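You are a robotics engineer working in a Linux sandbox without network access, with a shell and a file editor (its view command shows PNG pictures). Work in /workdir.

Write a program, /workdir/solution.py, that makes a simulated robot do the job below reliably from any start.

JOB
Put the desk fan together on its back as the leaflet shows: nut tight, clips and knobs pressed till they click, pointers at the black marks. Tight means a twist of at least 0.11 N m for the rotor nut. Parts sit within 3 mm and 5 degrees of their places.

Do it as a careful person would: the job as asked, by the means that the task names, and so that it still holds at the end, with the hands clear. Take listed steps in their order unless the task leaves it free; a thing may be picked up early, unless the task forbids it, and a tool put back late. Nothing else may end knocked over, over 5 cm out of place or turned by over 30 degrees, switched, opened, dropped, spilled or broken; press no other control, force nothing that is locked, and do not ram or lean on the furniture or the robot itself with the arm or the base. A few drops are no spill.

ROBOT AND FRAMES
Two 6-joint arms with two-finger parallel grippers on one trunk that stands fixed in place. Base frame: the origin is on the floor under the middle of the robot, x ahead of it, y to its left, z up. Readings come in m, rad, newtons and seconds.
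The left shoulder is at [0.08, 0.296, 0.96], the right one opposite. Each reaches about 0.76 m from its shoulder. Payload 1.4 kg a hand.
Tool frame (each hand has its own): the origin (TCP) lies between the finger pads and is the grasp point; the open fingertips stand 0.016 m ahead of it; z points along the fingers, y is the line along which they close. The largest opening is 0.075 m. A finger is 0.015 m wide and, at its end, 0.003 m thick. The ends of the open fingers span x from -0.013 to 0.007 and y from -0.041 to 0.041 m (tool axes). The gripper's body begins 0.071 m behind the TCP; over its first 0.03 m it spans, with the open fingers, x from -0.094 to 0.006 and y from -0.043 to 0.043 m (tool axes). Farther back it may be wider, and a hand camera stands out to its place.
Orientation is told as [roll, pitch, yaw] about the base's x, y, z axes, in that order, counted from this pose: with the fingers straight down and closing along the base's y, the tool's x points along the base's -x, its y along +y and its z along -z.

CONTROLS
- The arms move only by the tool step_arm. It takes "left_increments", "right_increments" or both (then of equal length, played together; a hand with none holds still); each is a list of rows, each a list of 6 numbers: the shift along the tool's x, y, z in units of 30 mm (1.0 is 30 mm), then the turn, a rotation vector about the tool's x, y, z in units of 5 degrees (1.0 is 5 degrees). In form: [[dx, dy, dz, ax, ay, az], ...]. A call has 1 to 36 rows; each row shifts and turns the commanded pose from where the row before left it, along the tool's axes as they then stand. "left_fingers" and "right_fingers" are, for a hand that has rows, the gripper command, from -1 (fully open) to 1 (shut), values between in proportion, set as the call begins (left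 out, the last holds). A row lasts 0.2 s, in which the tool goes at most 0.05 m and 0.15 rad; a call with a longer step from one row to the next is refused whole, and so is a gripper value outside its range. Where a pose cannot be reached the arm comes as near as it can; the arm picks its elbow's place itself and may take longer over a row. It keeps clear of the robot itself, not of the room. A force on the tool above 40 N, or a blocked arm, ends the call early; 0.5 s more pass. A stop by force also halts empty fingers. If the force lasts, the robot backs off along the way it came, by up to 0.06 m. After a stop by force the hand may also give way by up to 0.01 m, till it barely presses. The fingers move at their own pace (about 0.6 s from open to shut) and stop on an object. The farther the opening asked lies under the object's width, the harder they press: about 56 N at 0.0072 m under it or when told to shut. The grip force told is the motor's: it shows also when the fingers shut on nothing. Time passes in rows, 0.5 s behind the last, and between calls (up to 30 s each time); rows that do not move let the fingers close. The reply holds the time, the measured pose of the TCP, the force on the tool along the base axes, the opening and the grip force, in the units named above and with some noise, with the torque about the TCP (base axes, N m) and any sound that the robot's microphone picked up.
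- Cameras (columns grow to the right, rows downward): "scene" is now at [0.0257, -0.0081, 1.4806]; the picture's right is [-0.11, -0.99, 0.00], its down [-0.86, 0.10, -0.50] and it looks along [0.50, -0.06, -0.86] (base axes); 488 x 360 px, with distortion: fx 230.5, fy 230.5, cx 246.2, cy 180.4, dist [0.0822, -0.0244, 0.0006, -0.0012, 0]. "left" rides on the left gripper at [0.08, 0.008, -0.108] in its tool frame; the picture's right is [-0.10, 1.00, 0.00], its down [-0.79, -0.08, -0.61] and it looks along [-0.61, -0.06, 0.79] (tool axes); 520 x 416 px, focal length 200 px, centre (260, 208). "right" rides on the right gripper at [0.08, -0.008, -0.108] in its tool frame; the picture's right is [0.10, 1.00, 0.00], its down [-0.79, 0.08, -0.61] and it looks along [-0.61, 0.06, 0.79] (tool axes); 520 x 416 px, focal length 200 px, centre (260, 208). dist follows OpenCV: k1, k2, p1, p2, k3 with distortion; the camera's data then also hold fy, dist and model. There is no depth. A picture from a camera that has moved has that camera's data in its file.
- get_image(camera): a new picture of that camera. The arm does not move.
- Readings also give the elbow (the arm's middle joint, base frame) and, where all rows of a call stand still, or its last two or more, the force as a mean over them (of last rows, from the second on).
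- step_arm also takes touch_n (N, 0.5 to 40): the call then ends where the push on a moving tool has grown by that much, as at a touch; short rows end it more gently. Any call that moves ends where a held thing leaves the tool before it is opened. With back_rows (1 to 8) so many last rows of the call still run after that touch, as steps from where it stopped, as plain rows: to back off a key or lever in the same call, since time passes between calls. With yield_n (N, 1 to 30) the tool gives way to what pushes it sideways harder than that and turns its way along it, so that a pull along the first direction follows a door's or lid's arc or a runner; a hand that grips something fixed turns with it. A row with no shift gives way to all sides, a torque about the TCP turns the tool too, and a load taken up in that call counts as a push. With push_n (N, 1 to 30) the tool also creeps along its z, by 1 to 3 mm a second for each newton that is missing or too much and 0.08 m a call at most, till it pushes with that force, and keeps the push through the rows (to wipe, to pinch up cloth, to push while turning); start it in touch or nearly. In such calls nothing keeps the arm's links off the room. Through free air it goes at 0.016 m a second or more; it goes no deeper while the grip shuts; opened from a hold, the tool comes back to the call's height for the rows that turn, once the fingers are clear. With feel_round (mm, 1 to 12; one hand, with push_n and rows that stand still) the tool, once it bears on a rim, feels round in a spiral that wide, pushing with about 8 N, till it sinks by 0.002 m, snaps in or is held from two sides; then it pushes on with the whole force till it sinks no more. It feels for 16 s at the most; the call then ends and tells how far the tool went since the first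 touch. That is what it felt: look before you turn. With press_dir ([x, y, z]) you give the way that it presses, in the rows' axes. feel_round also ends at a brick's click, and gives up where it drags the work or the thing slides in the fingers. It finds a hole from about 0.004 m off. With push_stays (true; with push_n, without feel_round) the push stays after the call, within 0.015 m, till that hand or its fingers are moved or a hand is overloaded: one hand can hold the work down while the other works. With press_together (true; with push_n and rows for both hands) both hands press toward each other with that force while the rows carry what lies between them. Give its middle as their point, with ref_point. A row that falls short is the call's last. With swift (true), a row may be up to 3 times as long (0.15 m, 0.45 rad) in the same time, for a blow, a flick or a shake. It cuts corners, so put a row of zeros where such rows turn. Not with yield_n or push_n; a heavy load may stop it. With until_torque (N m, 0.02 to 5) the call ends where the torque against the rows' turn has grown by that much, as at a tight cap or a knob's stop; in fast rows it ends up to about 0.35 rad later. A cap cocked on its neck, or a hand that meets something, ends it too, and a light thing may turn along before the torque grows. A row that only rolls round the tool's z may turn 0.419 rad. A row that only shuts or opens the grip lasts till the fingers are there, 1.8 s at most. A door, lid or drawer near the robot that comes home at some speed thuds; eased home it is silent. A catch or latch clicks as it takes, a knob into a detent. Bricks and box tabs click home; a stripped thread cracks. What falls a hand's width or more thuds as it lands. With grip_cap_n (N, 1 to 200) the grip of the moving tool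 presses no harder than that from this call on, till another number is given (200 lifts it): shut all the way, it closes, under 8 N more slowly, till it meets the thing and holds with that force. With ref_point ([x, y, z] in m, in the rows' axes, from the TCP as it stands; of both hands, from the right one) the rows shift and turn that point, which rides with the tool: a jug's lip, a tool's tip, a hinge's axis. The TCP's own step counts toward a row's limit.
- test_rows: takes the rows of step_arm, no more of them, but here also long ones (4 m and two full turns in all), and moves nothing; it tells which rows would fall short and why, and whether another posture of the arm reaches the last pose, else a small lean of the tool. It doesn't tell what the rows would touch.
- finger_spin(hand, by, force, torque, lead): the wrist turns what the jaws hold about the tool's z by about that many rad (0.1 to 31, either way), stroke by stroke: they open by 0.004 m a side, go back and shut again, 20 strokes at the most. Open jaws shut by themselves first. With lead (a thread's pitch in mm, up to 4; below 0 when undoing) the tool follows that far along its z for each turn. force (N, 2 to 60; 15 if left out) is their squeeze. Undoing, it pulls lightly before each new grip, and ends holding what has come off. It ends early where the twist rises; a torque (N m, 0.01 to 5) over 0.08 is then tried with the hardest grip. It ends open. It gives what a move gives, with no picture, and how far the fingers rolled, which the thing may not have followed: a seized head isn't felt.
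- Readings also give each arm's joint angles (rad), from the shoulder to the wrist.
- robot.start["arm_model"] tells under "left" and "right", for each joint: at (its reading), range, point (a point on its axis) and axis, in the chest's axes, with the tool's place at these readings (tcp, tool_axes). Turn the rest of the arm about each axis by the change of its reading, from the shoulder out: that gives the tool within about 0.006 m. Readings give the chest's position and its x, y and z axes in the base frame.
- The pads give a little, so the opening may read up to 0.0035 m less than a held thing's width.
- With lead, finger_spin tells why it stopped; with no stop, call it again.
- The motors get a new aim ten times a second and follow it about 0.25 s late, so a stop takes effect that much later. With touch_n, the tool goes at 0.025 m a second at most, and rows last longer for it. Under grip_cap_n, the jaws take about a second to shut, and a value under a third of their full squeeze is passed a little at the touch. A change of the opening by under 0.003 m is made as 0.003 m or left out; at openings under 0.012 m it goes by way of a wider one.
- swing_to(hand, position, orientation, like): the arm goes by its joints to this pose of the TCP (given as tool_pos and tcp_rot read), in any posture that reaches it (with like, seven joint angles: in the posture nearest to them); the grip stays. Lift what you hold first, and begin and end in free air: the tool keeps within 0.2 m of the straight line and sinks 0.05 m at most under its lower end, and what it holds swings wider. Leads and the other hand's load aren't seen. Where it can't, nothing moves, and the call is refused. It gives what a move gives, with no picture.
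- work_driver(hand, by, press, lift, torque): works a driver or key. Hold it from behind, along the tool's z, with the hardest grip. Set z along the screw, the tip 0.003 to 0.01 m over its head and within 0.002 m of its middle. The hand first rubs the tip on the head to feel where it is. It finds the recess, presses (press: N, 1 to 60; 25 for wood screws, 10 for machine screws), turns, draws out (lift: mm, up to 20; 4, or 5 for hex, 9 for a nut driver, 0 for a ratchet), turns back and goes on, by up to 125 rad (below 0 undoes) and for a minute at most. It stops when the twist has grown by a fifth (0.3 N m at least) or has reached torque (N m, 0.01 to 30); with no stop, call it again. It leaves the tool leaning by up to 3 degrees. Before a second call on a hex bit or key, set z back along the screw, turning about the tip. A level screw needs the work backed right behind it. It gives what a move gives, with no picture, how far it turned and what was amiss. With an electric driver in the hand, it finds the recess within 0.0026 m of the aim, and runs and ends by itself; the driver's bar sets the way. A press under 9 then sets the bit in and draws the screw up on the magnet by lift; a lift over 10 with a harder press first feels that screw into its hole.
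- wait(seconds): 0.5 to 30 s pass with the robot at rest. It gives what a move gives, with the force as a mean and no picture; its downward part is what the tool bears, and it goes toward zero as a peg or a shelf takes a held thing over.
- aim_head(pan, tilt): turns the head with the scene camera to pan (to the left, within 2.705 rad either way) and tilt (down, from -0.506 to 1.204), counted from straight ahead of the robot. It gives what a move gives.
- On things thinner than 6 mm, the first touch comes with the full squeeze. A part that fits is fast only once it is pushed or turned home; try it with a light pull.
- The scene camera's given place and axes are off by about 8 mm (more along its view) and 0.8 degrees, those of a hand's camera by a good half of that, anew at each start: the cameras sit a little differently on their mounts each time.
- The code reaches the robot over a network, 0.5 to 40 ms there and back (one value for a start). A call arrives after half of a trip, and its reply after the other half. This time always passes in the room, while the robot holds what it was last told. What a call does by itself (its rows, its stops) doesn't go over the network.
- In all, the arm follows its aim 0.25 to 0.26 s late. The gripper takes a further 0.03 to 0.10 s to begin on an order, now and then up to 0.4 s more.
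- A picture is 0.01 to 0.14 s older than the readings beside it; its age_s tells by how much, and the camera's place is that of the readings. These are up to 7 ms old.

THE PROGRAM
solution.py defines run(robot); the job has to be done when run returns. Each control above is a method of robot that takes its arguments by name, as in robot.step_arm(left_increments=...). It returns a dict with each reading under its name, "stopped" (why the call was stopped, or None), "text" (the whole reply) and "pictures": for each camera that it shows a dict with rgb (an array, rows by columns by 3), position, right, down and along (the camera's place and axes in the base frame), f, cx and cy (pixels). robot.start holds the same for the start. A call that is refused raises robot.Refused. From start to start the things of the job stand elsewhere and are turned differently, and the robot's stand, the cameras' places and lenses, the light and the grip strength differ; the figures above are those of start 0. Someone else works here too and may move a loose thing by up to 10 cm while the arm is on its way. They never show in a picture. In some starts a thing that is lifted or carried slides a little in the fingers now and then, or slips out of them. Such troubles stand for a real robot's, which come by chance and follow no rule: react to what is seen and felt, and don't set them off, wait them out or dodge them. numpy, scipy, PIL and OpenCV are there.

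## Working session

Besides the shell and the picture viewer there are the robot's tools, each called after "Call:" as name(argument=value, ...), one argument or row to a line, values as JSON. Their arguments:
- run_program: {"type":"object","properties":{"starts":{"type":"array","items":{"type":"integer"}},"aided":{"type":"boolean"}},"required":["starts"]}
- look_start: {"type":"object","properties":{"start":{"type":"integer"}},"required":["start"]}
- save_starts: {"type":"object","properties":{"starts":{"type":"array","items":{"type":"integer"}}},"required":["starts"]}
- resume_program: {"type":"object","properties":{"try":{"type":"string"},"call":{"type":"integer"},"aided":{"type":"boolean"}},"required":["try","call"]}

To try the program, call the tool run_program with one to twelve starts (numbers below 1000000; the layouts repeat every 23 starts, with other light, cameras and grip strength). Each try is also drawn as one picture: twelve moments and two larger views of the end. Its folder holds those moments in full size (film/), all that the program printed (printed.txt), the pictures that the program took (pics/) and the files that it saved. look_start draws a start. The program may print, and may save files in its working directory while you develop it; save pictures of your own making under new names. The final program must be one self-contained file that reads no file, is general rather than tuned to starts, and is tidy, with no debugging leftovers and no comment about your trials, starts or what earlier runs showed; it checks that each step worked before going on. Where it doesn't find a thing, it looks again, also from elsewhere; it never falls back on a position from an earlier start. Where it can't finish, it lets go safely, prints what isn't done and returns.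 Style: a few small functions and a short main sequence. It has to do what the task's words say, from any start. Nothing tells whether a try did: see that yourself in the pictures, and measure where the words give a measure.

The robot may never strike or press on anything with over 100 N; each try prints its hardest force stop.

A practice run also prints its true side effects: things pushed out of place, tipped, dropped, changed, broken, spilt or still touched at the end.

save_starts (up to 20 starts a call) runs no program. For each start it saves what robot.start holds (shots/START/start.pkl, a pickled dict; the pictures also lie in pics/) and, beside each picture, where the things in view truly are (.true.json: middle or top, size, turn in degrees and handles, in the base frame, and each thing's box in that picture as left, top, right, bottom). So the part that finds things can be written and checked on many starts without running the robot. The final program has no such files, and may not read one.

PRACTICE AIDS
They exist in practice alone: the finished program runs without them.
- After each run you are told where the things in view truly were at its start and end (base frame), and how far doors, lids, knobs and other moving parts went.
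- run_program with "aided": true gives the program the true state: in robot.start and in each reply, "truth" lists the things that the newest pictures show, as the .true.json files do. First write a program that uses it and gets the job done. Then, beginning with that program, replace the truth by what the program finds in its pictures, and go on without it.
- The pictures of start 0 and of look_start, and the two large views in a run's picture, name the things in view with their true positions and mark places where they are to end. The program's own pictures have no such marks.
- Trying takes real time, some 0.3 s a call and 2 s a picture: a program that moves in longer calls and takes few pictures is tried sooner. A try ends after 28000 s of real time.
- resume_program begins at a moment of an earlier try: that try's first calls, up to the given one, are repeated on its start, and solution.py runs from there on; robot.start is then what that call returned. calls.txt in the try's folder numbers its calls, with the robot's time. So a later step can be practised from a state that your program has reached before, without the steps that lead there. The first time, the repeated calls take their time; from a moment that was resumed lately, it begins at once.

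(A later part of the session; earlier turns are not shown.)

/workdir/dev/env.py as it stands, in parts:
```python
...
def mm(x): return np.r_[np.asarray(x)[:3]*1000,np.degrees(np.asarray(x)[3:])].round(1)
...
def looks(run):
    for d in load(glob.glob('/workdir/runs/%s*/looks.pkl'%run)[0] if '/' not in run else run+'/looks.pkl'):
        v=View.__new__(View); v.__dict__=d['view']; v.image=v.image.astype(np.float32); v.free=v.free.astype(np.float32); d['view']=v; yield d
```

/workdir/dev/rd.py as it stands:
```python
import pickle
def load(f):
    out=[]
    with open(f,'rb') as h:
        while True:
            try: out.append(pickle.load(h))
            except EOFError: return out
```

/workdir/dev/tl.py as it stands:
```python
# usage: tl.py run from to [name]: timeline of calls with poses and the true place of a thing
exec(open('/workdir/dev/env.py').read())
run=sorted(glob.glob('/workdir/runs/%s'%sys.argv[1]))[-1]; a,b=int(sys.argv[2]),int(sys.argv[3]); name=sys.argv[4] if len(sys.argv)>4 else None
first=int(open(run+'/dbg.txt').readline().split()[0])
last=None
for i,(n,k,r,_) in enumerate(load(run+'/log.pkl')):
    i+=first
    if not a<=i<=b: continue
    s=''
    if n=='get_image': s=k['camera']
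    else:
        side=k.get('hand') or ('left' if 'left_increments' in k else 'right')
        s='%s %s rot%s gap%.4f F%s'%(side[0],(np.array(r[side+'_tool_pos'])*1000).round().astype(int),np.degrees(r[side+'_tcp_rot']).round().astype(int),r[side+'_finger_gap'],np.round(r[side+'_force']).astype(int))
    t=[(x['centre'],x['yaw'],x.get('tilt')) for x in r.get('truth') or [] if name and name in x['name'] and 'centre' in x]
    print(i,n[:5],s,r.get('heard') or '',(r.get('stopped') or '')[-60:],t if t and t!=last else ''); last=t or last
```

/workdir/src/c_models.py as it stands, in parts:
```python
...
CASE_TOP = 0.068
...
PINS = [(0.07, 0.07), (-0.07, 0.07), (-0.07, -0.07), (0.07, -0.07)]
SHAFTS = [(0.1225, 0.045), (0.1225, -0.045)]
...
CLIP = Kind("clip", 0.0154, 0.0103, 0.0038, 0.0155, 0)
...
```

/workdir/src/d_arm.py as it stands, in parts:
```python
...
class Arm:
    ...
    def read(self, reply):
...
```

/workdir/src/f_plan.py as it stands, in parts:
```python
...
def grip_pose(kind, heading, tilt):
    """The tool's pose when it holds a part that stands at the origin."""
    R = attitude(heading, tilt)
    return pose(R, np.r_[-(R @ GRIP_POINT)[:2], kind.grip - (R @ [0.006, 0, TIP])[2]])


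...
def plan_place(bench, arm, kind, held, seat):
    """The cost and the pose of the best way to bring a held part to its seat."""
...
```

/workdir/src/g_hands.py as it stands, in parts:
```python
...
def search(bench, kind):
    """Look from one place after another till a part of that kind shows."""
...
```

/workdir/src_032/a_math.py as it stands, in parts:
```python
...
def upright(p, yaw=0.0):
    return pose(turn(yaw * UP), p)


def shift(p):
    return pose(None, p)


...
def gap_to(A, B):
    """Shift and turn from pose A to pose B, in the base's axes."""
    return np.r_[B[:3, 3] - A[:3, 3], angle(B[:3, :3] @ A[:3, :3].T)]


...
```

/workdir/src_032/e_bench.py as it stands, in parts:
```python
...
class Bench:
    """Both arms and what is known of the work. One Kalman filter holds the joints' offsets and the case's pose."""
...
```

```bash
cd /workdir && cat > dev/frame.py <<'E'
exec(open('/workdir/dev/env.py').read())
for run in sorted(glob.glob('/workdir/runs/'+sys.argv[1])):
    print(run); step=int(sys.argv[2]) if len(sys.argv)>2 else 12
    for i,d in enumerate(looks(run)):
        c=[x for x in d['truth'] or [] if 'case' in x['name']]
        if not c or i%step: continue
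        W=upright(np.r_[c[0]['centre'][:2],0.748],np.radians(c[0]['yaw']+90))@shift([-0.025,0,0])
        print('  ',d['n'],d['side'][0],mm(gap_to(W,d['case']))[[0,1,2,5]],np.degrees(d['offset']).round(1),np.degrees(d['play']).round(1))
E
python dev/frame.py 037_start19 4; python dev/frame.py 037_start1[07] 15
```

```text
/workdir/runs/037_start19
   8 r [-5.6 -0.6 -4.8 -0.1] [ 0.   1.3 -0.4  2.4  0.5  0.2] [-0.   0.   0.  -0.1 -0.   0. ]
   19 l [ -0.5 -26.    1.5  -2.7] [ 1.1  0.1 -1.2 -2.4 -3.1  1. ] [-0.  -0.1  0.4 -0.2  0.1 -0. ]
   36 r [ -3.  -21.4   3.   -3. ] [-2.7 -0.2 -0.2  3.6  1.  -0. ] [-0.   0.   0.1 -0.2  0.2 -0. ]
   50 l [  1.  -26.3   1.   -3.4] [ 1.7  0.7 -1.8 -2.4 -3.   1.1] [ 0.1 -0.1  0.4 -0.1  0.2 -0.2]
   60 l [  2.2 -29.5   1.6  -2.6] [ 1.9  1.  -2.4 -2.2 -2.8  1. ] [-0.2  0.1 -0.1 -0.2  0.3 -0.1]
   74 l [  0.4 -28.9   1.   -3.1] [ 1.9  0.9 -2.1 -2.3 -2.8  1.1] [-0.   0.2 -0.3  0.2  0.2 -0. ]
   83 l [  0.2 -28.3   0.9  -3.1] [ 1.9  0.9 -2.  -2.4 -2.7  1.1] [ 0.   0.1 -0.2  0.1  0.1 -0. ]
   93 l [  1.9 -29.3   1.1  -3.2] [ 1.9  0.9 -2.  -2.3 -2.7  1.1] [ 0.   0.4 -0.9  0.4  0.1 -0. ]
   134 r [  0.9 -25.2   0.9  -2.8] [-3.2  0.1 -0.1  3.2  1.1 -0.2] [ 0.  -0.   0.  -0.2  0.1 -0. ]
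   174 r [  1.4 -25.4   0.9  -2.6] [-3.2  0.2 -0.2  3.2  1.1 -0.2] [ 0.   0.1  0.1 -0.1  0.1  0. ]
   214 r [  1.1 -24.8   0.9  -2.5] [-3.2  0.2 -0.3  3.2  1.1 -0.2] [ 0.  -0.   0.  -0.1  0.1 -0. ]
   256 r [  1.4 -25.7   0.6  -2.9] [-3.2  0.4 -0.4  3.3  1.2 -0.4] [ 0.   0.  -0.1  0.3  0.1 -0. ]
   281 r [  2.5 -25.8   0.5  -3.2] [-3.2  0.5 -0.6  3.4  1.2 -0.6] [0.  0.1 0.1 0.  0.2 0. ]
   289 r [  3.8 -29.8   1.7  -3.7] [-3.2  0.1 -0.3  3.4  1.2 -0.4] [0. 0. 0. 0. 0. 0.]
   300 r [  3.1 -29.1   1.4  -3.5] [-3.2  0.2 -0.3  3.4  1.2 -0.5] [-0.2 -0.  -0.1  0.3  0.2 -0.2]
   312 r [  1.7 -31.3   0.6  -2.7] [-3.3  0.1  0.   3.2  1.2 -0.5] [ 0.3 -0.2 -0.1  0.2 -0.1  0.1]
   324 r [  0.3 -29.5   1.6  -3.7] [-3.3 -0.1  0.2  3.3  1.2 -0.4] [-0.1 -0.1  0.1  0.2  0.2 -0.1]
   335 r [  1.1 -29.    1.6  -3.7] [-3.3 -0.2  0.2  3.3  1.2 -0.4] [0. 0. 0. 0. 0. 0.]
   343 r [  0.6 -29.1   1.1  -3.6] [-3.3 -0.1  0.3  3.2  1.2 -0.4] [0. 0. 0. 0. 0. 0.]
   354 l [  1.  -29.9   0.7  -3.6] [ 1.9  0.7 -1.7 -2.5 -2.7  1.1] [0. 0. 0. 0. 0. 0.]
   366 l [  0.6 -30.    1.2  -3.5] [ 1.8  0.6 -1.6 -2.5 -2.7  1.1] [ 0.   0.1 -0.   0.1 -0.1  0. ]
   378 r [  1.6 -28.9   1.5  -3.1] [-3.3 -0.2  0.3  3.2  1.2 -0.5] [-0.  -0.1  0.6 -0.1  0.1 -0.2]
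   386 r [  1.7 -28.9   1.6  -3.2] [-3.2 -0.1  0.2  3.3  1.2 -0.5] [0. 0. 0. 0. 0. 0.]
   397 r [  1.4 -29.5   1.7  -3.1] [-3.2 -0.2  0.3  3.3  1.2 -0.4] [ 0.1  0.2 -0.  -0.   0.1  0.2]
   408 r [  2.  -29.8   2.1  -2.6] [-3.2 -0.3  0.4  3.3  1.2 -0.4] [ 0.1  0.   0.1 -0.1  0.1 -0. ]
   417 r [  2.  -30.1   1.7  -2.7] [-3.2 -0.2  0.3  3.3  1.2 -0.4] [0. 0. 0. 0. 0. 0.]
   425 r [  1.4 -29.9   1.4  -2.7] [-3.3 -0.2  0.4  3.2  1.2 -0.4] [0. 0. 0. 0. 0. 0.]
   432 r [  0.8 -29.8   1.   -2.8] [-3.3 -0.1  0.4  3.1  1.2 -0.4] [0. 0. 0. 0. 0. 0.]
   440 r [  0.6 -29.8   0.9  -2.8] [-3.3 -0.1  0.4  3.1  1.2 -0.4] [0. 0. 0. 0. 0. 0.]
   451 r [  1.3 -29.1  -0.1  -2.8] [-3.3 -0.1  0.6  2.9  1.2 -0.4] [-0.1 -0.2  0.6 -0.   0.1 -0.1]
   460 r [  5.2 -26.9  -0.   -2.8] [-3.3 -0.1  0.6  2.9  1.2 -0.4] [-0.   0.2 -1.2  0.1  0.2 -0. ]
   472 l [  1.5 -26.9   0.7  -2.9] [ 1.7  0.6 -1.4 -2.6 -2.7  1.1] [ 0.   0.  -0.5  0.1 -0.   0.1]
   483 l [  1.4 -27.7   0.7  -2.9] [ 1.7  0.6 -1.4 -2.7 -2.7  1.1] [-0.2 -0.  -0.  -0.  -0.   0. ]
   494 l [  0.6 -28.    0.6  -3.6] [ 1.7  0.6 -1.4 -2.7 -2.7  1.1] [-0.  0. -0. -0. -0.  0.]
   506 l [  0.6 -27.9   0.3  -3.7] [ 1.7  0.6 -1.4 -2.7 -2.7  1.1] [ 0.  -0.1  0.   0.1 -0.   0. ]
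   514 l [  1.3 -27.2   0.4  -3.7] [ 1.7  0.6 -1.5 -2.6 -2.7  1.1] [ 0.2 -0.2  0.2 -0.  -0.   0. ]
   526 l [  2.8 -26.    0.6  -3. ] [ 1.7  0.6 -1.4 -2.6 -2.7  1.1] [ 0.1 -0.  -0.   0.1  0.1 -0.1]
/workdir/runs/037_start10
   8 r [12.8  6.7 10.6  1.7] [-0.2 -0.7 -2.4 -2.7 -0.3  1. ] [-0.2 -0.1 -0.   0.1 -0.1 -0.1]
   51 l [ 9.7 20.5  3.7  3. ] [-4.  -0.5  0.4  2.1 -2.3  1.3] [ 0.2  0.1  0.2 -0.2  0.1 -0.1]
   92 l [10.4 18.4  4.7  2.9] [-3.9 -0.4  0.2  2.2 -2.2  1.3] [-0.2  0.3 -0.6  0.1  0.2 -0. ]
   230 l [ 7.8 16.3  3.4  3.1] [-3.7  0.2 -0.4  2.2 -2.1  1.6] [ 0.   0.   0.1 -0.2  0.1  0. ]
   307 r [12.5 23.7  1.7  3.6] [ 2.1 -0.  -1.2 -4.3  0.1  1.5] [ 0.2 -0.1  0.3 -0.1  0.1 -0. ]
   347 r [11.8 25.7  2.7  3.2] [ 2.3  0.2 -1.7 -3.8  0.3  1.9] [ 0.  -0.1 -0.3  0.2 -0.1  0.1]
   385 r [ 8.2 24.8  2.1  3.2] [ 2.3  0.2 -1.7 -3.9  0.3  1.9] [0. 0. 0. 0. 0. 0.]
   424 l [10.4 20.3  1.4  3. ] [-4.   0.3 -0.2  1.8 -2.1  1.3] [-0.  -0.   0.4 -0.   0.  -0. ]
   461 l [12.4 18.7  1.2  4.7] [-4.   0.4 -0.3  1.8 -2.1  1.3] [-0.   0.1  0.1 -0.2 -0.  -0. ]
   492 r [12.2 21.6  0.4  3.9] [ 2.   0.3 -1.3 -4.3  0.3  1.9] [0. 0. 0. 0. 0. 0.]
   566 r [11.3 20.4  0.7  3.7] [ 2.1  0.2 -1.4 -4.2  0.4  2. ] [-0.1  0.  -0.2  0.1  0.1  0.1]
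/workdir/runs/037_start17
   8 r [ 7.2 -2.6  6.4  1. ] [-0.6 -0.  -1.9 -1.2  0.3  2. ] [-0.2 -0.3  0.2  0.1 -0.1 -0.2]
   55 l [ 3.4 11.3 -1.3  1.4] [-1.5  0.6 -0.3  1.4  0.5 -2.8] [-0.1  0.1  0.1 -0.  -0.  -0.1]
   96 l [ 3.4 12.5  0.5  1.1] [-1.5  0.5 -0.4  1.7  0.7 -2.7] [-0.  -0.1  0.1 -0.1  0.1  0.1]
   248 r [ 5.9 13.3 -0.1  1.5] [ 2.   0.1 -0.5 -2.7  1.6  3.9] [-0.   0.   0.  -0.   0.1 -0. ]
   300 l [ 5.9 15.8 -1.   1.3] [-1.8  0.7 -0.4  1.5  0.7 -2.7] [-0.1  0.1 -0.2  0.  -0.1  0. ]
   341 r [ 5.1 14.7 -1.5  1.1] [ 2.1  0.2 -0.5 -2.7  1.6  3.7] [-0.  -0.1 -0.   0.1 -0.  -0.1]
   378 r [ 5.6 12.3 -3.7  1. ] [ 2.   0.1  0.2 -3.3  1.5  3.8] [ 0.1 -0.2 -0.1  0.  -0.1  0.1]
   418 r [ 7.4 15.6 -3.5  1.5] [ 2.   0.4 -0.3 -3.1  1.5  3.7] [-0.2  0.   0.2 -0.1  0.1 -0.2]
   463 l [ 5.2 16.5 -3.6  1.6] [-1.9  0.8 -0.1  1.1  0.6 -2.8] [-0.   0.2 -0.1  0.1  0.1 -0.1]
```

```bash
cd /workdir && grep -n -A22 "===== clip" runs/037_start14/dbg.txt | sed -n 1,75p | cut -c1-170; python dev/tl.py 037_start14 345 366 "grille clip" | cut -c1-300
```

```text
76:326 ===== clip 1
77-329 pick clip right 0.52 [ 475.9 -376.4  741.4   14.5    0.3   -1.5] [ 0. 19.]
78-331   refit True 42 0.66 [-3.5 -2.9 -1.9 -2.1 -0.   3.1]
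79-333   gap 0.0301 [-1.1 -0.8  1. ] [-1.3  1.2 -1.5]
80-336   hold False True 25 29 0.86 [-1.4  0.  -1.   0.  -0.1 -0. ]
81-338   hold False True 27 28 0.96 [ 0.1 -0.1 -0.4  0.  -0.1 -0. ]
82-340   hover [-1.7  1.  11.6]
83-342   hover [ 0.1 -0.7 11.4]
84-345   peck 0 [-1.2  1.1 -0.4] [2.  1.2 8. ] TRUE [-2  1  1] t4 y-121
85-347   firm 0 [-1.2  1.1 -0.4] [ 1.5  1.8 14.1] TRUE [-2  1  1] t4 y-121
86-350   hover [-1.7  1.1 12.1]
87-352   hover [-1.5  1.2 11.1]
88-354   hover [-2.   1.6 10.8]
89-357   peck 1 [ 0.3 -0.4 -6.6] [2.  1.2 3.6] TRUE [ 0  0 -5] t4 y-121
90-362   pressed  [ 0.7  0.9 25.3] [ 0.2 -0.3  0.  -0.4 -0.8 -0.2]
91-362 MISHAP the clip doesn't click
92-363 HEARD snap
93-366   hold False True 25 26 0.89 [ 0.5 -0.  -0.8 -0.  -0.2  0. ]
94-368 STOPPED stopped in row 24 (right hand): the force on the tool passed its limit at 42 N (the readings are from after the stop); the commanded pose is now the measur
95-369 MISHAP the right hand met something on its way
96-373   hold False True 26 26 0.87 [ 0.4 -0.1 -0.4  0.  -0.1 -0. ]
97-375 STOPPED stopped in row 23 (right hand): the force on the tool passed its limit at 41 N (the readings are from after the stop); the commanded pose is now the measur
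98-376 MISHAP the right hand met something on its way
345 get_i right   [([0.51, -0.2, 0.754], 180.0, 0), ([0.495, -0.265, 0.754], 180.0, 0), ([0.444, 0.023, 0.83], -120.0, 4), ([0.49, 0.16, 0.754], 180.0, 0)]
346 step_ r [441  24 842] rot[  3 -16  35] gap0.0301 F[ 2  2 14]   
347 get_i right   
348 step_ r [437  20 848] rot[  3 -15  35] gap0.0301 F[ 2  2 -1]   [([0.51, -0.2, 0.754], 180.0, 0), ([0.495, -0.265, 0.754], 180.0, 0), ([0.438, 0.019, 0.833], -120.0, 5), ([0.49, 0.16, 0.754], 180.0, 0)]
349 step_ r [442  25 856] rot[  3 -16  35] gap0.0301 F[-5 -3 -1]   [([0.51, -0.2, 0.754], 180.0, 0), ([0.495, -0.265, 0.754], 180.0, 0), ([0.444, 0.024, 0.843], -120.0, 4), ([0.49, 0.16, 0.754], 180.0, 0)]
350 get_i right   
351 step_ r [442  25 855] rot[  3 -16  35] gap0.0301 F[-1 -1  1]   [([0.51, -0.2, 0.754], 180.0, 0), ([0.495, -0.265, 0.754], 180.0, 0), ([0.444, 0.024, 0.842], -120.0, 4), ([0.49, 0.16, 0.754], 180.0, 0)]
352 get_i right   
353 step_ r [442  24 855] rot[  3 -16  35] gap0.0298 F[-4 -3 -1]   [([0.51, -0.2, 0.754], 180.0, 0), ([0.495, -0.265, 0.754], 180.0, 0), ([0.444, 0.023, 0.841], -120.0, 4), ([0.49, 0.16, 0.754], 180.0, 0)]
354 get_i right   
355 step_ r [444  25 842] rot[  3 -17  35] gap0.0298 F[0 2 3]   [([0.51, -0.2, 0.754], 180.0, 0), ([0.495, -0.265, 0.754], 180.0, 0), ([0.445, 0.025, 0.828], -120.0, 4), ([0.49, 0.16, 0.754], 180.0, 0)]
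356 step_ r [443  25 837] rot[  3 -17  35] gap0.0298 F[2 1 4]   [([0.51, -0.2, 0.754], 180.0, 0), ([0.495, -0.265, 0.754], 180.0, 0), ([0.445, 0.025, 0.824], -120.0, 4), ([0.49, 0.16, 0.754], 180.0, 0)]
357 get_i right   
358 step_ r [442  24 834] rot[  3 -17  35] gap0.0298 F[ 2  3 14]   [([0.51, -0.2, 0.754], 180.0, 0), ([0.495, -0.265, 0.754], 180.0, 0), ([0.445, 0.025, 0.823], -120.0, 4), ([0.49, 0.16, 0.754], 180.0, 0)]
359 step_ r [442  25 833] rot[  3 -17  35] gap0.0298 F[ 1  0 19]   
360 step_ r [440  23 831] rot[  3 -16  35] gap0.0298 F[ 2  2 21]   
361 step_ r [440  23 830] rot[  3 -16  35] gap0.0298 F[ 1  1 25]   [([0.51, -0.2, 0.754], 180.0, 0), ([0.495, -0.265, 0.754], 180.0, 0), ([0.445, 0.025, 0.823], -120.0, 3), ([0.49, 0.16, 0.754], 180.0, 0)]
362 get_i right   
363 step_ r [426  15 858] rot[  4 -12  35] gap0.0298 F[-5 -5 -7] snap  [([0.51, -0.2, 0.754], 180.0, 0), ([0.495, -0.265, 0.754], 180.0, 0), ([0.426, 0.013, 0.843], -120.0, 5), ([0.49, 0.16, 0.754], 180.0, 0)]
364 step_ r [416   9 865] rot[ 4 -9 35] gap0.0298 F[-2 -2 -6]   [([0.51, -0.2, 0.754], 180.0, 0), ([0.495, -0.265, 0.754], 180.0, 0), ([0.416, 0.008, 0.85], -119.0, 8), ([0.49, 0.16, 0.754], 180.0, 0)]
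365 step_ r [ 457 -329  864] rot[  4 -12  -4] gap0.0298 F[-6  1 -5]   [([0.497, -0.392, 0.746], 172.0, 0), ([0.463, -0.357, 0.754], 127.0, 0), ([0.457, -0.328, 0.853], -158.0, 4), ([0.49, 0.16, 0.754], 180.0, 0)]
366 get_i right   
```

```bash
cd /workdir && grep -n -B14 -A3 "doesn't click" runs/033_start12/dbg.txt | cut -c1-170; grep -l "doesn't click" runs/*/dbg.txt
```

```text
runs/031_start1/dbg.txt
runs/037_start14/dbg.txt
```

```bash
cd /workdir && grep -n -B8 -A16 "doesn't click" runs/031_start1/dbg.txt | cut -c1-170; grep -n -A30 "===== clip" runs/033_start12/dbg.txt | grep -n "pressed\|peck\|MISH" | cut -c1-170; grep -h "pressed" runs/03[2-7]*/dbg.txt | awk '{print}' | cut -c1-120 | head -120
```

```text
13-426   refit True 46 0.71 [-0.6  0.5  0.8  0.1  0.1  0.2]
14-428   gap 0.0267 [-0.3  0.3  3.5] [-1.2  0.3 -2.1]
15-431   hold False True 26 26 0.93 [ 0.6 -0.1 -0.4  0.  -0.1  0. ]
16-433   hold False True 25 26 0.89 [ 0.1 -0.1 -0.3  0.  -0.1 -0. ]
17-438   peck 0 [-0.5 -0.8 -2.4] [ 1.6 -0.8  5.2] TRUE [-1  0 -1] t0 y0
18-443   gauge True 26 0.93 [-3.8  1.9 -0.1] [0.  0.2 0.1]
19-449   peck 1 [-0.1 -0.4 -6.1] [-4.   2.4  1.5] TRUE [-1  0 -6] t0 y0
20-454   pressed  [-1.5  1.  25.8] [-0.7 -0.4 -0.2 -0.5 -0.1 -0. ]
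21:454 MISHAP the blue knob doesn't click
22-457   hold False True 27 27 0.96 [-0.1 -0.1  0.   0.  -0.  -0. ]
23-469 pick blue knob left 0.82 [477.5 169.2 740.9   0.1  -0.   63.5] [-24.   8.]
24-471   refit True 49 0.77 [-3.4  0.   0.9  0.1  0.1  0.5]
25-473   gap 0.0266 [-1.3  0.9  5.4] [ 1.2 -1.2  5.3]
26-476   hold False True 28 27 0.85 [ 1.3 -0.   0.4  0.   0.  -0. ]
27-478   hold False True 28 29 0.85 [ 0.2  0.  -0.2 -0.  -0.   0. ]
28-483   peck 0 [-0.6  0.5 -6.3] [-4.7  3.1  2.8] TRUE [-1  1 -7] t0 y-1
29-485 HEARD snap
30-486   pressed snap [-4.4  1.7 16.4] [-0.9  0.1 -0.  -0.1 -0.1  0. ]
31-490   examine True 47 0.73 [-0.  -0.   0.8  0.  -0.  -0.6] TRUE [-1  0  0] t0 y-1
32-492   examine True 46 0.73 [-0.  -0.1  0.7  0.  -0.  -0.9] TRUE [-1  0  0] t0 y-1
33-492   pointer -0.6
34-492 ===== orange knob
35-495 pick orange knob left 2.06 [486.5 238.8 741.9   0.1   0.2 -33.4] [-36.  20.]
36-497   refit True 53 0.82 [-0.3 -0.4  1.4 -0.  -0.   0.1]
37-499   gap 0.0262 [-3.2  0.   1.7] [-1.3  0.1 -0.7]
10:86-351   peck 0 [ 1.   1.3 -5.8] [ 5.  -1.1  6.4] TRUE [-1  0 -7] t0 y176
13:89-355   pressed snap [-2.8  1.8 -0.3] [ 0.7  0.4  0.4 -0.4 -0.1 -0.2]
24:100-381   peck 0 [ 0.1 -0.6 -7.1] [-9.1 -3.1  5.5] TRUE [ 0 -1 -7] t1 y178
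26:102-383   pressed snap [ 2.8  1.  14.8] [-0.2 -0.3 -0.7 -0.3 -0.4 -0. ]
37:113-409   peck 0 [ 0.1 -0.4 -6.5] [-1.7 -1.8  7.3] TRUE [ 0  0 -7] t1 y-152
39:115-411   pressed snap [ 0.4 -0.8 14.6] [ 0.  -0.6 -0.3  0.2 -0.5 -0.4]
50:126-437   peck 0 [ 0.4  1.3 -1.1] [-0.6  0.   8.6] TRUE [0 4 0] t0 y-10
55:131-449   peck 1 [-0.  -1.9 -7.8] [-0.3 -0.2  6. ] TRUE [ 0  1 -7] t1 y-10
56:132-455 MISHAP the case isn't where it was
64:140-484   peck 0 [ 0.1 -0.4 -6.1] [-3.3 -1.3  6.5] TRUE [ 0  0 -6] t1 y-19
66:142-486   pressed snap [-0.3 -0.4 13.8] [ 0.3 -0.7 -0.1  0.  -0.3  0. ]
296   pressed snap [ 3.1 -1.2 18.4] [ 0.3 -0.3 -0.3  0.1 -0.5 -0.3]
333   pressed snap [-5.2 -2.4  0.3] [ 2.8 -2.6 -2.3 -0.4 -0.6  0.2]
357   pressed snap [ 0.8  1.5 17.4] [-0.1  0.3  0.1  0.2 -0.1 -0. ]
439   pressed snap [ 2.2  1.8 18.8] [ 0.8 -2.2 -0.8 -0.   0.  -0. ]
475   pressed snap [ 0.2 -0.4 18. ] [-0.4 -0.8 -0.8  0.9 -0.3  0.2]
529   pressed snap [ 3.3 -0.9 18.2] [ 0.2 -0.  -0.4  1.9 -0.7  0.2]
314   pressed snap [-2.9 -1.4  1.1] [-0.3  0.1  0.2 -0.1 -0.3 -0. ]
338   pressed snap [-2.  -0.4 18.2] [-0.  -0.4 -0.7  0.4 -0.4 -0.1]
362   pressed snap [ 0.1 -0.1 18.2] [-0.1 -0.1 -0.2  0.2 -0.2 -0.2]
440   pressed snap [ 3.1 -2.9  1.2] [ 0.4  0.6 -0.6  0.3 -0.7  0.1]
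464   pressed snap [-0.7  0.7 17.6] [-0.2 -0.9 -0.9  0.3 -0.2 -0.1]
490   pressed snap [ 0.2  0.1 17.7] [-0.   1.4 -2.1  1.4 -0.2 -0.1]
409   pressed snap [ 0.9 -0.2 18.7] [ 0.4 -0.3 -0.6  0.5 -0.6  0.1]
446   pressed snap [-4.1 -2.1 -0.4] [-0.1 -0.2 -0.4  0.7  0.1 -0.1]
487   pressed snap [-2.5 -4.6 16.5] [-1.1  0.9  0.4  0.4  0.2 -0. ]
530   pressed snap [ 2.  -0.3 19.3] [ 0.2 -1.  -0.6  0.7 -1.   0. ]
554   pressed snap [-3.2  2.1 17.7] [-0.5 -0.4 -0.5  0.8 -0.5 -0. ]
582   pressed snap [ 1.6 -1.2 27.1] [-0.6 -0.7 -1.6 -0.  -0.7  0.1]
325   pressed snap [ 0.8  0.  19.5] [ 0.5  1.7  0.4  0.5 -0.2 -1.2]
350   pressed snap [-4.6 -1.9 17.3] [-0.2  0.5 -0.6  0.4 -0.1  0.2]
374   pressed snap [-4.1 -2.4 16.7] [-0.3  0.3  0.3  0.6  0.  -0.1]
442   pressed snap [ 0.4  1.1 18.6] [ 0.7 -0.7 -0.7  0.3 -0.2  0. ]
478   pressed snap [ 0.1  1.1 17.3] [-0.5 -0.3 -0.3 -0.6 -0.1  0. ]
515   pressed snap [ 1.9 -1.  18.4] [-0.6  0.5 -0.8 -0.  -0.2 -0.1]
345   pressed snap [ 4.4 -1.3 11.7] [ 0.2  0.2  0.3  0.6 -0.4 -0.2]
374   pressed snap [-6.  -1.3 11.2] [-0.5  1.2  0.3  1.4  0.6  0.1]
402   pressed snap [-0.4  0.6 18.7] [-0.4  0.2  0.5  0.7  0.2 -0.2]
426   pressed snap [-0.1  0.6 17.8] [ 0.2 -0.7 -0.2  0.5  0.1  0. ]
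464   pressed snap [-2.3  1.9 18.3] [-1.1 -0.6 -0.7  0.7 -0.6  0.2]
504   pressed snap [-4.9  0.9 11.4] [-1.8 -1.  -1.7  0.3 -0.2 -0.4]
355   pressed snap [-2.8  1.8 -0.3] [ 0.7  0.4  0.4 -0.4 -0.1 -0.2]
383   pressed snap [ 2.8  1.  14.8] [-0.2 -0.3 -0.7 -0.3 -0.4 -0. ]
411   pressed snap [ 0.4 -0.8 14.6] [ 0.  -0.6 -0.3  0.2 -0.5 -0.4]
486   pressed snap [-0.3 -0.4 13.8] [ 0.3 -0.7 -0.1  0.  -0.3  0. ]
515   pressed snap [-3.8  1.7 16.9] [-0.4 -0.1  0.1  0.1 -0.4 -0.2]
563   pressed snap [ 0.9  0.  18.8] [-0.4  0.3 -0.1  0.5 -0.2 -0.3]
333   pressed snap [ 0.9  1.1 12.9] [ 1.1  1.1  1.   0.4 -0.9 -0. ]
362   pressed snap [ 2.1  0.2 18.5] [-0.6  0.9  0.5  0.4  0.7 -0.1]
386   pressed snap [-3.8 -3.5 17.2] [-0.3  0.   0.1  0.   0.7 -0.4]
415   pressed snap [-0.9 -0.8 18.9] [-0.6 -0.   0.6  0.2  0.8 -0. ]
454   pressed snap [ 1.6  0.9 19.9] [-0.4 -0.2  0.  -0.1 -0.6 -0.3]
506   pressed snap [ 0.9  1.1 18.1] [-0.5 -0.2 -0.4  0.7 -0.7 -0.1]
307   pressed snap [ 8.3 -3.1 12. ] [ 0.2  0.3  0.1  0.  -0.2  0.1]
336   pressed snap [-3.4 -0.3 17.8] [-0.8  1.6  0.8  0.4  0.5  0.1]
371   pressed snap [-0.5 -1.  13.4] [-0.3  0.3  0.5  0.3  0.6  0.1]
399   pressed snap [ 1.5  0.5 18.1] [-0.5  1.   1.3  0.1  0.5 -0.1]
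428   pressed snap [-5.1  1.1  8.1] [-0.5 -0.2 -0.3  0.2 -0.3 -0.1]
479   pressed snap [ 3.1 -1.6 17.8] [-0.1  0.6 -1.2  0.3 -0.3 -0.2]
326   pressed snap [-0.7  1.6  6.6] [ 1.6  1.8  1.   1.2 -1.2  0.2]
350   pressed snap [2.9 0.9 2.8] [-0.1  1.3 -0.   0.7  0.4  0.1]
378   pressed snap [-1.8 -1.2 18.8] [ 0.   0.2 -0.1  0.5  0.5 -0.1]
416   pressed snap [-1.2 -0.4 18.2] [-0.1 -0.1  0.4  0.2  0.2  0.2]
443   pressed snap [ 0.  -0.2 17.2] [-0.5  0.1  0.   1.  -0.6 -0.3]
484   pressed snap [-3.6  2.4  8.6] [-0.2  1.8  0.5  1.2 -0.5 -0.1]
339   pressed snap [ 1.4 -1.7 18. ] [ 0.6  0.8  0.6  0.7 -0.4 -0.1]
368   pressed snap [-0.3 -1.4 11. ] [-0.5  0.9 -0.3  0.9  0.3  0.1]
396   pressed snap [-1.3 -0.1  9.8] [-0.5  0.2  0.2  0.6  0.5 -0. ]
424   pressed snap [0.9 1.4 8.8] [ 0.4 -0.7 -0.1  0.2  0.1 -0.1]
449   pressed snap [ 1.3 -1.1 17.2] [-0.3 -0.6 -0.4  0.  -0.2 -0.2]
475   pressed snap [ 1.5 -1.3 18.3] [-0.2 -0.6 -0.5  0.2 -0.1 -0.2]
338   pressed snap [-0.1 -0.7  4.8] [-0.2 -0.4 -0.2  0.1  0.3 -0. ]
366   pressed snap [-2.  -1.4 18.1] [-0.2 -0.8  0.9 -0.   0.9  0.1]
457   pressed snap [ 1.2 -0.8 -0.8] [-0.4 -0.2 -0.1  0.2  0.2 -0.3]
362   pressed  [ 0.7  0.9 25.3] [ 0.2 -0.3  0.  -0.4 -0.8 -0.2]
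310   pressed snap [-3.   1.6 17.1] [ 0.3 -0.4 -0.2  0.2 -0.4  0. ]
340   pressed snap [ 1.   0.8 18. ] [ 0.5 -0.9  0.1 -0.2 -0.2  0. ]
369   pressed snap [-1.4 -0.5  0.4] [-0.5  1.1  0.   0.2  0.1  0.2]
398   pressed snap [ 1.5 -1.1 -0.2] [-0.2 -1.  -0.6  0.3 -0.3 -0.1]
426   pressed snap [ 1.2  0.4 10.3] [-1.2 -0.5 -1.1  0.5  0.1 -0. ]
477   pressed snap [-2.6  0.6 18.6] [-0.5  0.8 -0.6  0.6 -0.3 -0.1]
345   pressed snap [-4.1 -4.5  9.4] [ 0.1 -0.3 -0.4  0.5  1.   0.1]
371   pressed snap [-1.4 -1.  17.1] [ 0.5 -3.4 -4.4  0.2  0.6  0.1]
399   pressed snap [-2.2 -2.4 10.1] [ 0.1 -0.1 -0.3  0.7  0.6  0.1]
444   pressed snap [-5.2  2.7  4.7] [ 0.4 -0.1  0.   0.2 -0.3 -0.8]
471   pressed snap [-2.5  1.1 17.7] [-0.7 -0.6 -0.9  0.  -0.1 -0.1]
543   pressed snap [ 3.8 -1.7 13.9] [-0.3 -0.5 -1.1  0.1  0.2 -0. ]
314   pressed snap [-2.5  1.6 16.4] [ 0.4 -0.1  0.6  0.1 -0.2 -0.1]
352   pressed snap [-0.9 -0.2 18.2] [ 0.2 -1.2  0.2 -0.3 -0.1 -0.2]
397   pressed snap [-3.4 -0.5 16.4] [-0.7  1.1  0.5  0.1  0.1  0.1]
429   pressed snap [-5.1 -2.5  1.2] [ 0.7 -0.6 -0.3 -0.1  0.1 -0.1]
455   pressed snap [ 1.2 -1.2 18.1] [-0.3 -0.3 -0.   0.1 -0.1 -0. ]
492   pressed snap [ 0.9 -0.3 15.8] [-0.3  0.1 -0.4  0.3 -0.3 -0.2]
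339   pressed snap [ 0.1  1.1 17.3] [ 0.4  0.3  0.8 -0.5 -0.2 -0. ]
369   pressed snap [ 0.8  0.2 18.6] [ 0.3 -0.9  0.1 -0.5  0.   0. ]
397   pressed snap [ 2.7  2.3 12.8] [-1.5  2.1  0.5  0.2  0.7  0.1]
442   pressed snap [ 1.6 -1.5 18.8] [ 0.9  1.8  0.9  0.7 -0.2 -0.3]
469   pressed snap [ 4.6 -1.2 15.4] [-0.8 -0.4 -0.3 -0.4  0.2 -0.2]
518   pressed snap [ 0.1  0.  17.4] [ 0.1  0.3 -0.3  0.4  0.3 -0.2]
327   pressed snap [ 0.7  0.3 18.2] [ 0.1 -0.4  0.1 -0.   0.  -0. ]
369   pressed snap [-1.6  3.3 10.4] [-0.  -0.3 -0.5  0.3 -0.7  0. ]
403   pressed snap [ 2.9  0.2 18.2] [ 0.2 -0.4 -1.   0.5 -0.   0.2]
461   pressed snap [-3.7 -2.1  9. ] [-0.4  0.5  0.2  0.4 -0.1  0. ]
490   pressed snap [ 0.3 -0.4 12.5] [-0.8 -1.2 -0.9  0.2 -0.  -0.1]
520   pressed snap [ 0.7  0.  20.3] [-0.2  0.4 -0.8  0.2  0.  -0.1]
376   pressed snap [ 1.8 -1.5 17.6] [ 0.3 -0.6 -0.4 -0.2 -0.2 -0.1]
402   pressed snap [ 2.4  2.1 18.3] [ 1.  -1.7 -1.  -0.4 -0.4 -0. ]
426   pressed snap [-3.1 -1.4 16.8] [-0.8  1.1 -0.5  0.6  0.2  0.1]
456   pressed snap [-3.5  0.5  9.5] [ 1.1  0.8 -0.   0.7 -0.7 -0.2]
480   pressed snap [ 1.6 -0.6 17.6] [-0.3 -0.6 -0.6 -0.2 -0.  -0.1]
521   pressed snap [-2.9  1.4 16.5] [-0.2 -0.  -0.8 -0.   0.  -0.1]
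```

```bash
cd /workdir && grep -H "hold True\|hold False False\|in the fingers\|HEARD [^s]" runs/03[2-7]*/dbg.txt | cut -c1-170; grep -H "  hold" runs/03[2-7]*/dbg.txt | python -c "
import sys,re,numpy as np
for l in sys.stdin:
    v=np.array(re.search(r'\[(.*)\]',l).group(1).split(),float)
    if np.abs(v[:3]).max()>2 or np.abs(v[3:]).max()>2: print(l.strip())
"; ls runs/037_start14; cat runs/037_start14/printed.txt | head
```

```text
runs/032_start3/dbg.txt:380   hold True True 19 37 1.0 [-2.8  0.5  5.2 -0.   0.3  0.3]
runs/033_start12/dbg.txt:304   hold True True 65 97 0.76 [-2.4  0.1  0.9 -0.1  0.1 -0.2]
runs/033_start9/dbg.txt:69   hold True True 18 27 0.93 [ 0.9 -0.  -2.8 -0.  -1.2  0. ]
runs/033_start9/dbg.txt:112 MISHAP the nut isn't in the fingers
runs/037_start10/dbg.txt:123 MISHAP the nut isn't in the fingers
runs/037_start10/dbg.txt:499   hold True True 18 32 1.0 [-1.6  0.1  4.5 -0.   1.4  0. ]
runs/037_start14/dbg.txt:59   hold True True 35 59 0.55 [-1.5  0.3  0.8  0.1  0.1  1.7]
runs/037_start14/dbg.txt:382 HEARD pop
runs/037_start14/dbg.txt:391   hold False False 10 13 0.33 [-0.2  0.  -0.3 -0.  -0.   0. ]
runs/037_start16/dbg.txt:59   hold True True 41 65 0.6 [-1.7  0.3  0.2  0.1 -0.1  1.4]
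runs/037_start5/dbg.txt:179 MISHAP the nut isn't in the fingers
runs/032_start3/dbg.txt:380   hold True True 19 37 1.0 [-2.8  0.5  5.2 -0.   0.3  0.3]
runs/033_start12/dbg.txt:304   hold True True 65 97 0.76 [-2.4  0.1  0.9 -0.1  0.1 -0.2]
runs/033_start9/dbg.txt:69   hold True True 18 27 0.93 [ 0.9 -0.  -2.8 -0.  -1.2  0. ]
runs/037_start10/dbg.txt:499   hold True True 18 32 1.0 [-1.6  0.1  4.5 -0.   1.4  0. ]
calls.txt
ck_0.pkl
ck_21.pkl
ck_277.pkl
ck_326.pkl
ck_73.pkl
dbg.txt
film
film.png
log.pkl
looks.pkl
ov_042.jpg
ov_054.jpg
ov_059.jpg
ov_061.jpg
ov_073.jpg
ov_078.jpg
ov_083.jpg
ov_085.jpg
ov_094.jpg
ov_115.jpg
ov_125.jpg
ov_135.jpg
ov_145.jpg
ov_155.jpg
ov_165.jpg
ov_175.jpg
ov_185.jpg
ov_195.jpg
ov_205.jpg
ov_215.jpg
ov_225.jpg
ov_235.jpg
ov_246.jpg
ov_256.jpg
ov_267.jpg
ov_277.jpg
ov_296.jpg
ov_301.jpg
ov_303.jpg
ov_326.jpg
ov_331.jpg
ov_336.jpg
ov_338.jpg
ov_366.jpg
ov_373.jpg
ov_380.jpg
ov_386.jpg
ov_391.jpg
pics
printed.txt
solution.py
Trying again: the rotor isn't where it was.
Trying again: the clip doesn't click.
Trying again: the right hand met something on its way.
Trying again: the right hand met something on its way.
Trying again: the right hand met something on its way.
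Trying again: the right hand met something on its way.
STOPPED at clip 1 the case isn't to be seen
```

```bash
cd /workdir && sed -n 99,175p runs/037_start10/dbg.txt | cut -c1-170; grep -A40 "== blue" runs/037_start18/dbg.txt | cut -c1-170
```

```text
370 ===== clip 3
374 MISHAP the clip isn't where it was
382 MISHAP the clip isn't where it was
391 pick clip left 3.02 [490.6 229.4 748.3   0.1   0.   -0. ] [-36.  40.]
393   refit True 55 0.86 [ 0.4  0.7 -3.2 -0.   0.1  0. ]
395   gap 0.0296 [ 0.2 -0.2  0.9] [-2.4  1.9 -0.8]
398   hold False True 32 34 0.91 [-0.2 -0.   0.3 -0.   0.1  0. ]
400   hold False True 34 34 0.97 [-0.2  0.   0.5 -0.   0.2  0. ]
402   hover [ 1.7 -0.4 13.3]
404   hover [ 0.7 -0.7 12.9]
407   peck 0 [-2.1 -2.1  0.2] [ 6.3 -5.1  6.9] TRUE [-3  0  0] t2 y-163
409   firm 0 [-2.4 -2.2  0.1] [ 3.2 -1.9 14. ] TRUE [-3  0  0] t2 y-163
412   hover [-1.2  5.3  8.3]
414   hover [-3.5  1.4 12.9]
416   hover [-2.4  2.1 12.6]
419   peck 1 [-0.8  1.8  0.2] [ 3.  -2.7  5.4] TRUE [-2  3  0] t1 y-163
421   firm 1 [-0.9  1.7  0. ] [ 4.5 -2.7 12.8] TRUE [-2  3  0] t1 y-163
424   hover [-2.8  3.8  8.2]
426   hover [-1.5  3.7  5.9]
428   hover [-1.2  4.   8.3]
431   peck 2 [0.7 2.  0.2] [-2.7  1.8  3.9] TRUE [-1  3  0] t1 y-163
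433   firm 2 [0.8 2.  0.1] [-4.1  4.8  9.9] TRUE [-1  3  0] t1 y-163
436   hold False True 35 35 1.0 [ 0.  -0.1  0.1 -0.   0.   0. ]
438   hover [-4.1  6.9  7.7]
440   hover [0.3 0.7 7.4]
443   gauge True 27 0.77 [ 0.1 -0.4  0.3] [-0.6 -1.  -0.3] TRUE [ 5 -2  0] t1 y-163
446   hover [ 3.7 -1.4  8.1]
448   hover [ 0.3  1.9 10.3]
450   hover [-0.2  1.6 11.8]
453   peck 3 [ 0.4 -0.5 -0.4] [ 1.  -0.5  5.1] TRUE [1 1 0] t1 y-163
454 STOPPED stopped in row 3 (left hand): the arm was blocked; the commanded pose is now the measured one
454 HEARD snap
456   firm 3 [-0.4 -0.2 -7.6] [ 1.2 -0.8 -0.8] TRUE [ 0 -1 -8] t0 y-162
457   pressed snap [ 1.2 -0.8 -0.8] [-0.4 -0.2 -0.1  0.2  0.2 -0.3]
461   examine True 52 0.8 [-0.7  0.4  0.1  0.  -0.   0. ] TRUE [ 0 -1  0] t0 y-162
461 ===== clip 4
462   search left None 0
465   search left (0.44, 0.28, 0.24, 0, 15) 0
467   search left (0.48, 0.12, 0.23, -35, 15) 0
469   search left (0.52, 0.27, 0.16, 0, 20) 0
471   search left (0.5, 0.4, 0.17, 10, 15) 0
473   search left (0.58, 0.2, 0.16, -10, 28) 0
475   search left (0.42, 0.3, 0.15, 0, 3) 0
477   search left (0.42, 0.15, 0.15, -25, 3) 0
478   search right None 0
482   search right (0.44, 0.28, 0.24, 0, 15) 1
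485 MISHAP the clip isn't where it was
492 pick clip right 0.85 [ 622.9 -366.3  741.    -0.     0.1   -0. ] [-0. 24.]
494   refit True 42 0.66 [-1.6 -2.3  0.4 -0.1 -0.1  0. ]
496   gap 0.0294 [-9.9  1.2  2.4] [-0.2 -0.5 -0.9]
497 MISHAP the clip has to be taken another way
499   hold True True 18 32 1.0 [-1.6  0.1  4.5 -0.   1.4  0. ]
511 pick clip right 0.03 [ 480.  -232.2  749.7    0.     0.1   -0. ] [0. 4.]
513   refit True 52 0.81 [ 0.4 -1.  -4.  -0.1 -0.   0. ]
515   gap 0.0296 [ 0.2 -0.9  2.3] [-2.4  0.  -1.4]
516 MISHAP the clip has to be taken another way
518   hold False True 26 26 1.0 [-1.3  0.1  0.2 -0.   0.1 -0. ]
530 pick clip right 0.03 [ 483.4 -262.   750.     0.     0.1   -0. ] [0. 4.]
532   refit True 55 0.86 [ 0.6  0.8 -3.8 -0.  -0.1  0. ]
534   gap 0.0294 [ 0.2 -0.6  2.6] [-2.2 -1.5 -1.9]
535 MISHAP the clip has to be taken another way
537   hold False True 27 27 1.0 [-1.2  0.   0.2 -0.   0.1 -0. ]
549 pick clip right 0.03 [ 481.5 -263.2  750.4    0.     0.1    0. ] [0. 4.]
551   refit True 52 0.81 [-0.1  0.1 -3.6 -0.1 -0.   0. ]
553   gap 0.0294 [-4.2  0.2  3.2] [-0.5  0.3 -0.8]
554 MISHAP the clip has to be taken another way
556   hold False True 28 28 1.0 [-0.8  0.   0.7 -0.   0.1 -0. ]
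568 pick clip right 0.03 [ 483.4 -261.5  749.8   -0.     0.1    0. ] [-0.  4.]
570   refit True 56 0.88 [ 0.7  1.1 -2.9  0.1 -0.1 -0. ]
572   gap 0.0294 [-0.5 -0.8  2. ] [-2.   0.1 -1.7]
573 MISHAP the clip has to be taken another way
575   hold False True 27 27 1.0 [-1.2  0.1  0.4 -0.   0.1 -0. ]
587 pick clip right 0.03 [ 482.6 -260.2  749.7    0.     0.1   -0. ] [0. 4.]
589   refit True 55 0.86 [ 1.   0.9 -3.5  0.  -0.  -0. ]
591   gap 0.0294 [0.3 0.9 3. ] [-1.2  0.6 -1.6]
592 MISHAP the clip has to be taken another way
592 GAVE UP it failed too often
446 ===== blue knob
449 pick blue knob left 1.13 [551.1 358.6 745.5  -0.    0.1 -93.6] [36. 12.]
451   refit True 53 0.82 [-0.5 -0.8  0.1  0.1 -0.1  0.8]
453   gap 0.0265 [0.1 0.4 2. ] [-0.6  1.9 -2.5]
456   hold False True 24 24 0.8 [ 0.2 -0.   0.3 -0.  -0.   0. ]
458   hold False True 23 24 0.77 [-0.   0.   0.1 -0.  -0.   0. ]
460   hover [ 0.8  1.7 11. ]
462   hover [ 0.   1.8 11. ]
464   hover [-0.   1.9 10.7]
467   peck 0 [-0.5 -0.1 -6.6] [ 2.4 -0.5  4.4] TRUE [ 0 -1 -7] t0 y87
468 HEARD snap
469   pressed snap [ 4.6 -1.2 15.4] [-0.8 -0.4 -0.3 -0.4  0.2 -0.2]
473   examine True 51 0.8 [-0.1 -0.   0.5 -0.  -0.  -0.9] TRUE [-1 -1  0] t0 y88
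475   examine True 50 0.78 [-0.4 -0.   0.4 -0.  -0.  89.6] TRUE [-1 -1  0] t0 y88
475   pointer 87.6
487   examine True 52 0.81 [-0.3 -0.1 -0.2 -0.  -0.  18.4] TRUE [0 0 0] t0 y20
487   pointer 19.2
498   examine True 50 0.78 [-0.3 -0.1 -0.  -0.  -0.   0.4] TRUE [0 0 0] t0 y2
498   pointer 1.0
498 ===== orange knob
501 pick orange knob left 0.99 [483.9 319.5 745.    0.1   0.   32.5] [-36.  24.]
503   refit True 54 0.84 [-0.2 -0.4  1.  -0.  -0.1 -0.1]
505   gap 0.0269 [1.2 0.  3.1] [-0.3 -0.5 -2.5]
508   hold False True 32 32 1.0 [-0.3 -0.   0.6  0.   0.1 -0. ]
510   hold False True 29 28 0.91 [-0.1 -0.   0.2  0.   0.1 -0. ]
512   hover [ 0.9 -0.1 11.5]
515   peck 0 [-0.1  0.3 -6.5] [ 2.4 -1.5  3.5] TRUE [ 0  0 -7] t0 y1
517 HEARD snap
518   pressed snap [ 0.1  0.  17.4] [ 0.1  0.3 -0.3  0.4  0.3 -0.2]
522   examine True 57 0.88 [-0.2 -0.2  0.   0.  -0.  -2. ] TRUE [0 0 0] t0 y1
524   examine True 51 0.78 [-0.3 -0.1  0.3 -0.  -0.  -0.4] TRUE [0 0 0] t0 y1
524   pointer 2.5
535   examine True 56 0.86 [-0.4 -0.1  0.6  0.  -0.  -2. ] TRUE [0 0 0] t0 y0
535   pointer 0.4
539 FINAL ro:[ 0 -4  0] t0 y0 nu:[0 0 1] t0 y-120 gr:[0 0 0] t0 y-59 cl:[1 0 0] t0 y163 cl:[1 0 0] t0 y-145 cl:[1 1 0] t0 y178 cl:[0 0 0] t0 y154 bl:[0 0 0] t0 y2 or:[0 0
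```

```bash
cd /workdir && cat > /tmp/reach.py <<'E'
exec(open('/workdir/dev/env.py').read())
class R: pass
r=R(); r.start=pickle.load(open('/workdir/shots/0/start.pkl','rb'))
b=Bench(r)
for dx in (-0.05,-0.04):
  for yc in (-0.1,0.05):
    b.case=upright((0.57+dx,yc+0.01,0.748),np.pi/2)
    for pin in PINS+SHAFTS:
        seat=b.case@shift((*pin,CASE_TOP))
        row=[]
        for arm in b.arms:
            cs=[plan_place(b,arm,CLIP,inv(grip_pose(CLIP,0,np.radians(t))),seat)[0] for t in (4,12,20,28,36,40)]
            row.append(arm.side[0]+str(np.round(cs,1)))
        print(dx,yc,seat[:2,3].round(3),*row)
E
python /tmp/reach.py; grep -H "^[0-9]*  case \[" runs/037*/dbg.txt | cut -c1-100
```

```text
-0.05 -0.1 [ 0.45 -0.02] l[3.8 0.9 0.5 0.6 0.6 0.6] r[1.3 0.6 0.5 0.5 0.6 0.6]
-0.05 -0.1 [ 0.45 -0.16] l[inf inf inf inf 0.7 0.6] r[0.5 0.5 0.5 0.5 0.6 0.6]
-0.05 -0.1 [ 0.59 -0.16] l[inf inf inf inf inf inf] r[inf inf 1.6 0.6 0.6 0.6]
-0.05 -0.1 [ 0.59 -0.02] l[inf inf inf inf 1.3 0.7] r[inf inf inf inf 0.7 0.6]
-0.05 -0.1 [0.475 0.032] l[2.  0.7 0.5 0.5 0.6 0.6] r[inf inf 0.7 0.6 0.6 0.6]
-0.05 -0.1 [0.565 0.032] l[inf inf inf 0.7 0.6 0.6] r[inf inf inf inf 0.7 0.6]
-0.05 0.05 [0.45 0.13] l[0.5 0.5 0.5 0.5 0.6 0.6] r[inf inf inf 1.1 0.6 0.6]
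-0.05 0.05 [ 0.45 -0.01] l[2.3 0.7 0.5 0.6 0.6 0.6] r[1.5 0.6 0.5 0.6 0.6 0.6]
-0.05 0.05 [ 0.59 -0.01] l[inf inf inf inf 1.  0.7] r[inf inf inf inf 0.7 0.6]
-0.05 0.05 [0.59 0.13] l[inf inf inf 0.6 0.6 0.6] r[inf inf inf inf inf inf]
-0.05 0.05 [0.475 0.182] l[0.5 0.5 0.5 0.5 0.6 0.6] r[inf inf inf inf inf 1.4]
-0.05 0.05 [0.565 0.182] l[inf 4.3 0.6 0.5 0.6 0.6] r[inf inf inf inf inf inf]
-0.04 -0.1 [ 0.46 -0.02] l[inf 1.7 0.6 0.6 0.6 0.6] r[1.6 0.6 0.5 0.5 0.6 0.6]
-0.04 -0.1 [ 0.46 -0.16] l[inf inf inf inf 0.8 0.6] r[0.5 0.5 0.5 0.5 0.6 0.6]
-0.04 -0.1 [ 0.6  -0.16] l[inf inf inf inf inf inf] r[inf inf inf 0.6 0.6 0.6]
-0.04 -0.1 [ 0.6  -0.02] l[inf inf inf inf 4.3 0.8] r[inf inf inf inf 0.8 0.6]
-0.04 -0.1 [0.485 0.032] l[4.2 0.8 0.5 0.5 0.6 0.6] r[inf inf 0.9 0.6 0.6 0.6]
-0.04 -0.1 [0.575 0.032] l[inf inf inf 1.1 0.6 0.6] r[inf inf inf inf 0.9 0.7]
-0.04 0.05 [0.46 0.13] l[0.6 0.5 0.5 0.6 0.6 0.6] r[inf inf inf 2.2 0.6 0.6]
-0.04 0.05 [ 0.46 -0.01] l[inf 1.  0.5 0.6 0.6 0.6] r[1.9 0.7 0.5 0.5 0.6 0.6]
-0.04 0.05 [ 0.6  -0.01] l[inf inf inf inf 1.9 0.7] r[inf inf inf inf 0.9 0.7]
-0.04 0.05 [0.6  0.13] l[inf inf inf 0.7 0.6 0.6] r[inf inf inf inf inf inf]
-0.04 0.05 [0.485 0.182] l[0.6 0.5 0.5 0.5 0.6 0.6] r[inf inf inf inf inf 3.1]
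-0.04 0.05 [0.575 0.182] l[inf inf 0.6 0.6 0.6 0.6] r[inf inf inf inf inf inf]
runs/037_start10/dbg.txt:34  case [-3.8 -3.1  0.8  0.   0.  -0.4]
runs/037_start10/dbg.txt:276  case [ 1.5 -2.3  0.7  0.   0.  -7.4]
runs/037_start10/dbg.txt:289  case [-2.   0.   0.7  0.   0.  -0.9]
runs/037_start14/dbg.txt:36  case [-2.   1.7  0.5  0.   0.   0.8]
runs/037_start14/dbg.txt:292  case [-1.4 -2.1 -0.2  0.   0.   0.8]
runs/037_start15/dbg.txt:34  case [-0.4 -2.3  0.8  0.   0.  -1.4]
runs/037_start15/dbg.txt:260  case [ 5.6 -4.9  0.1  0.   0.  -3. ]
runs/037_start16/dbg.txt:36  case [-4.   3.7  1.   0.   0.   1.5]
runs/037_start16/dbg.txt:295  case [-3.6  1.7  2.6  0.   0.   0.5]
runs/037_start17/dbg.txt:36  case [-3.   2.8  0.4  0.   0.   1.4]
runs/037_start17/dbg.txt:263  case [-0.5 -2.7  1.4  0.   0.   0.2]
runs/037_start18/dbg.txt:34  case [-2.  -1.6  0.5  0.   0.  -1. ]
runs/037_start18/dbg.txt:284  case [ 3.2 -3.4  0.9  0.   0.  -1.9]
runs/037_start19/dbg.txt:36  case [0.6 1.7 1.7 0.  0.  1. ]
runs/037_start19/dbg.txt:281  case [ 1.3  0.1 -0.8  0.   0.   1.8]
runs/037_start5/dbg.txt:34  case [ 1.6 -1.6  1.   0.   0.  -0.7]
runs/037_start5/dbg.txt:314  case [ 3.1 -4.1  3.6  0.   0.  -6.9]
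runs/037_start5/dbg.txt:327  case [ 1.1 -3.1  3.6  0.   0.  -1.8]
```

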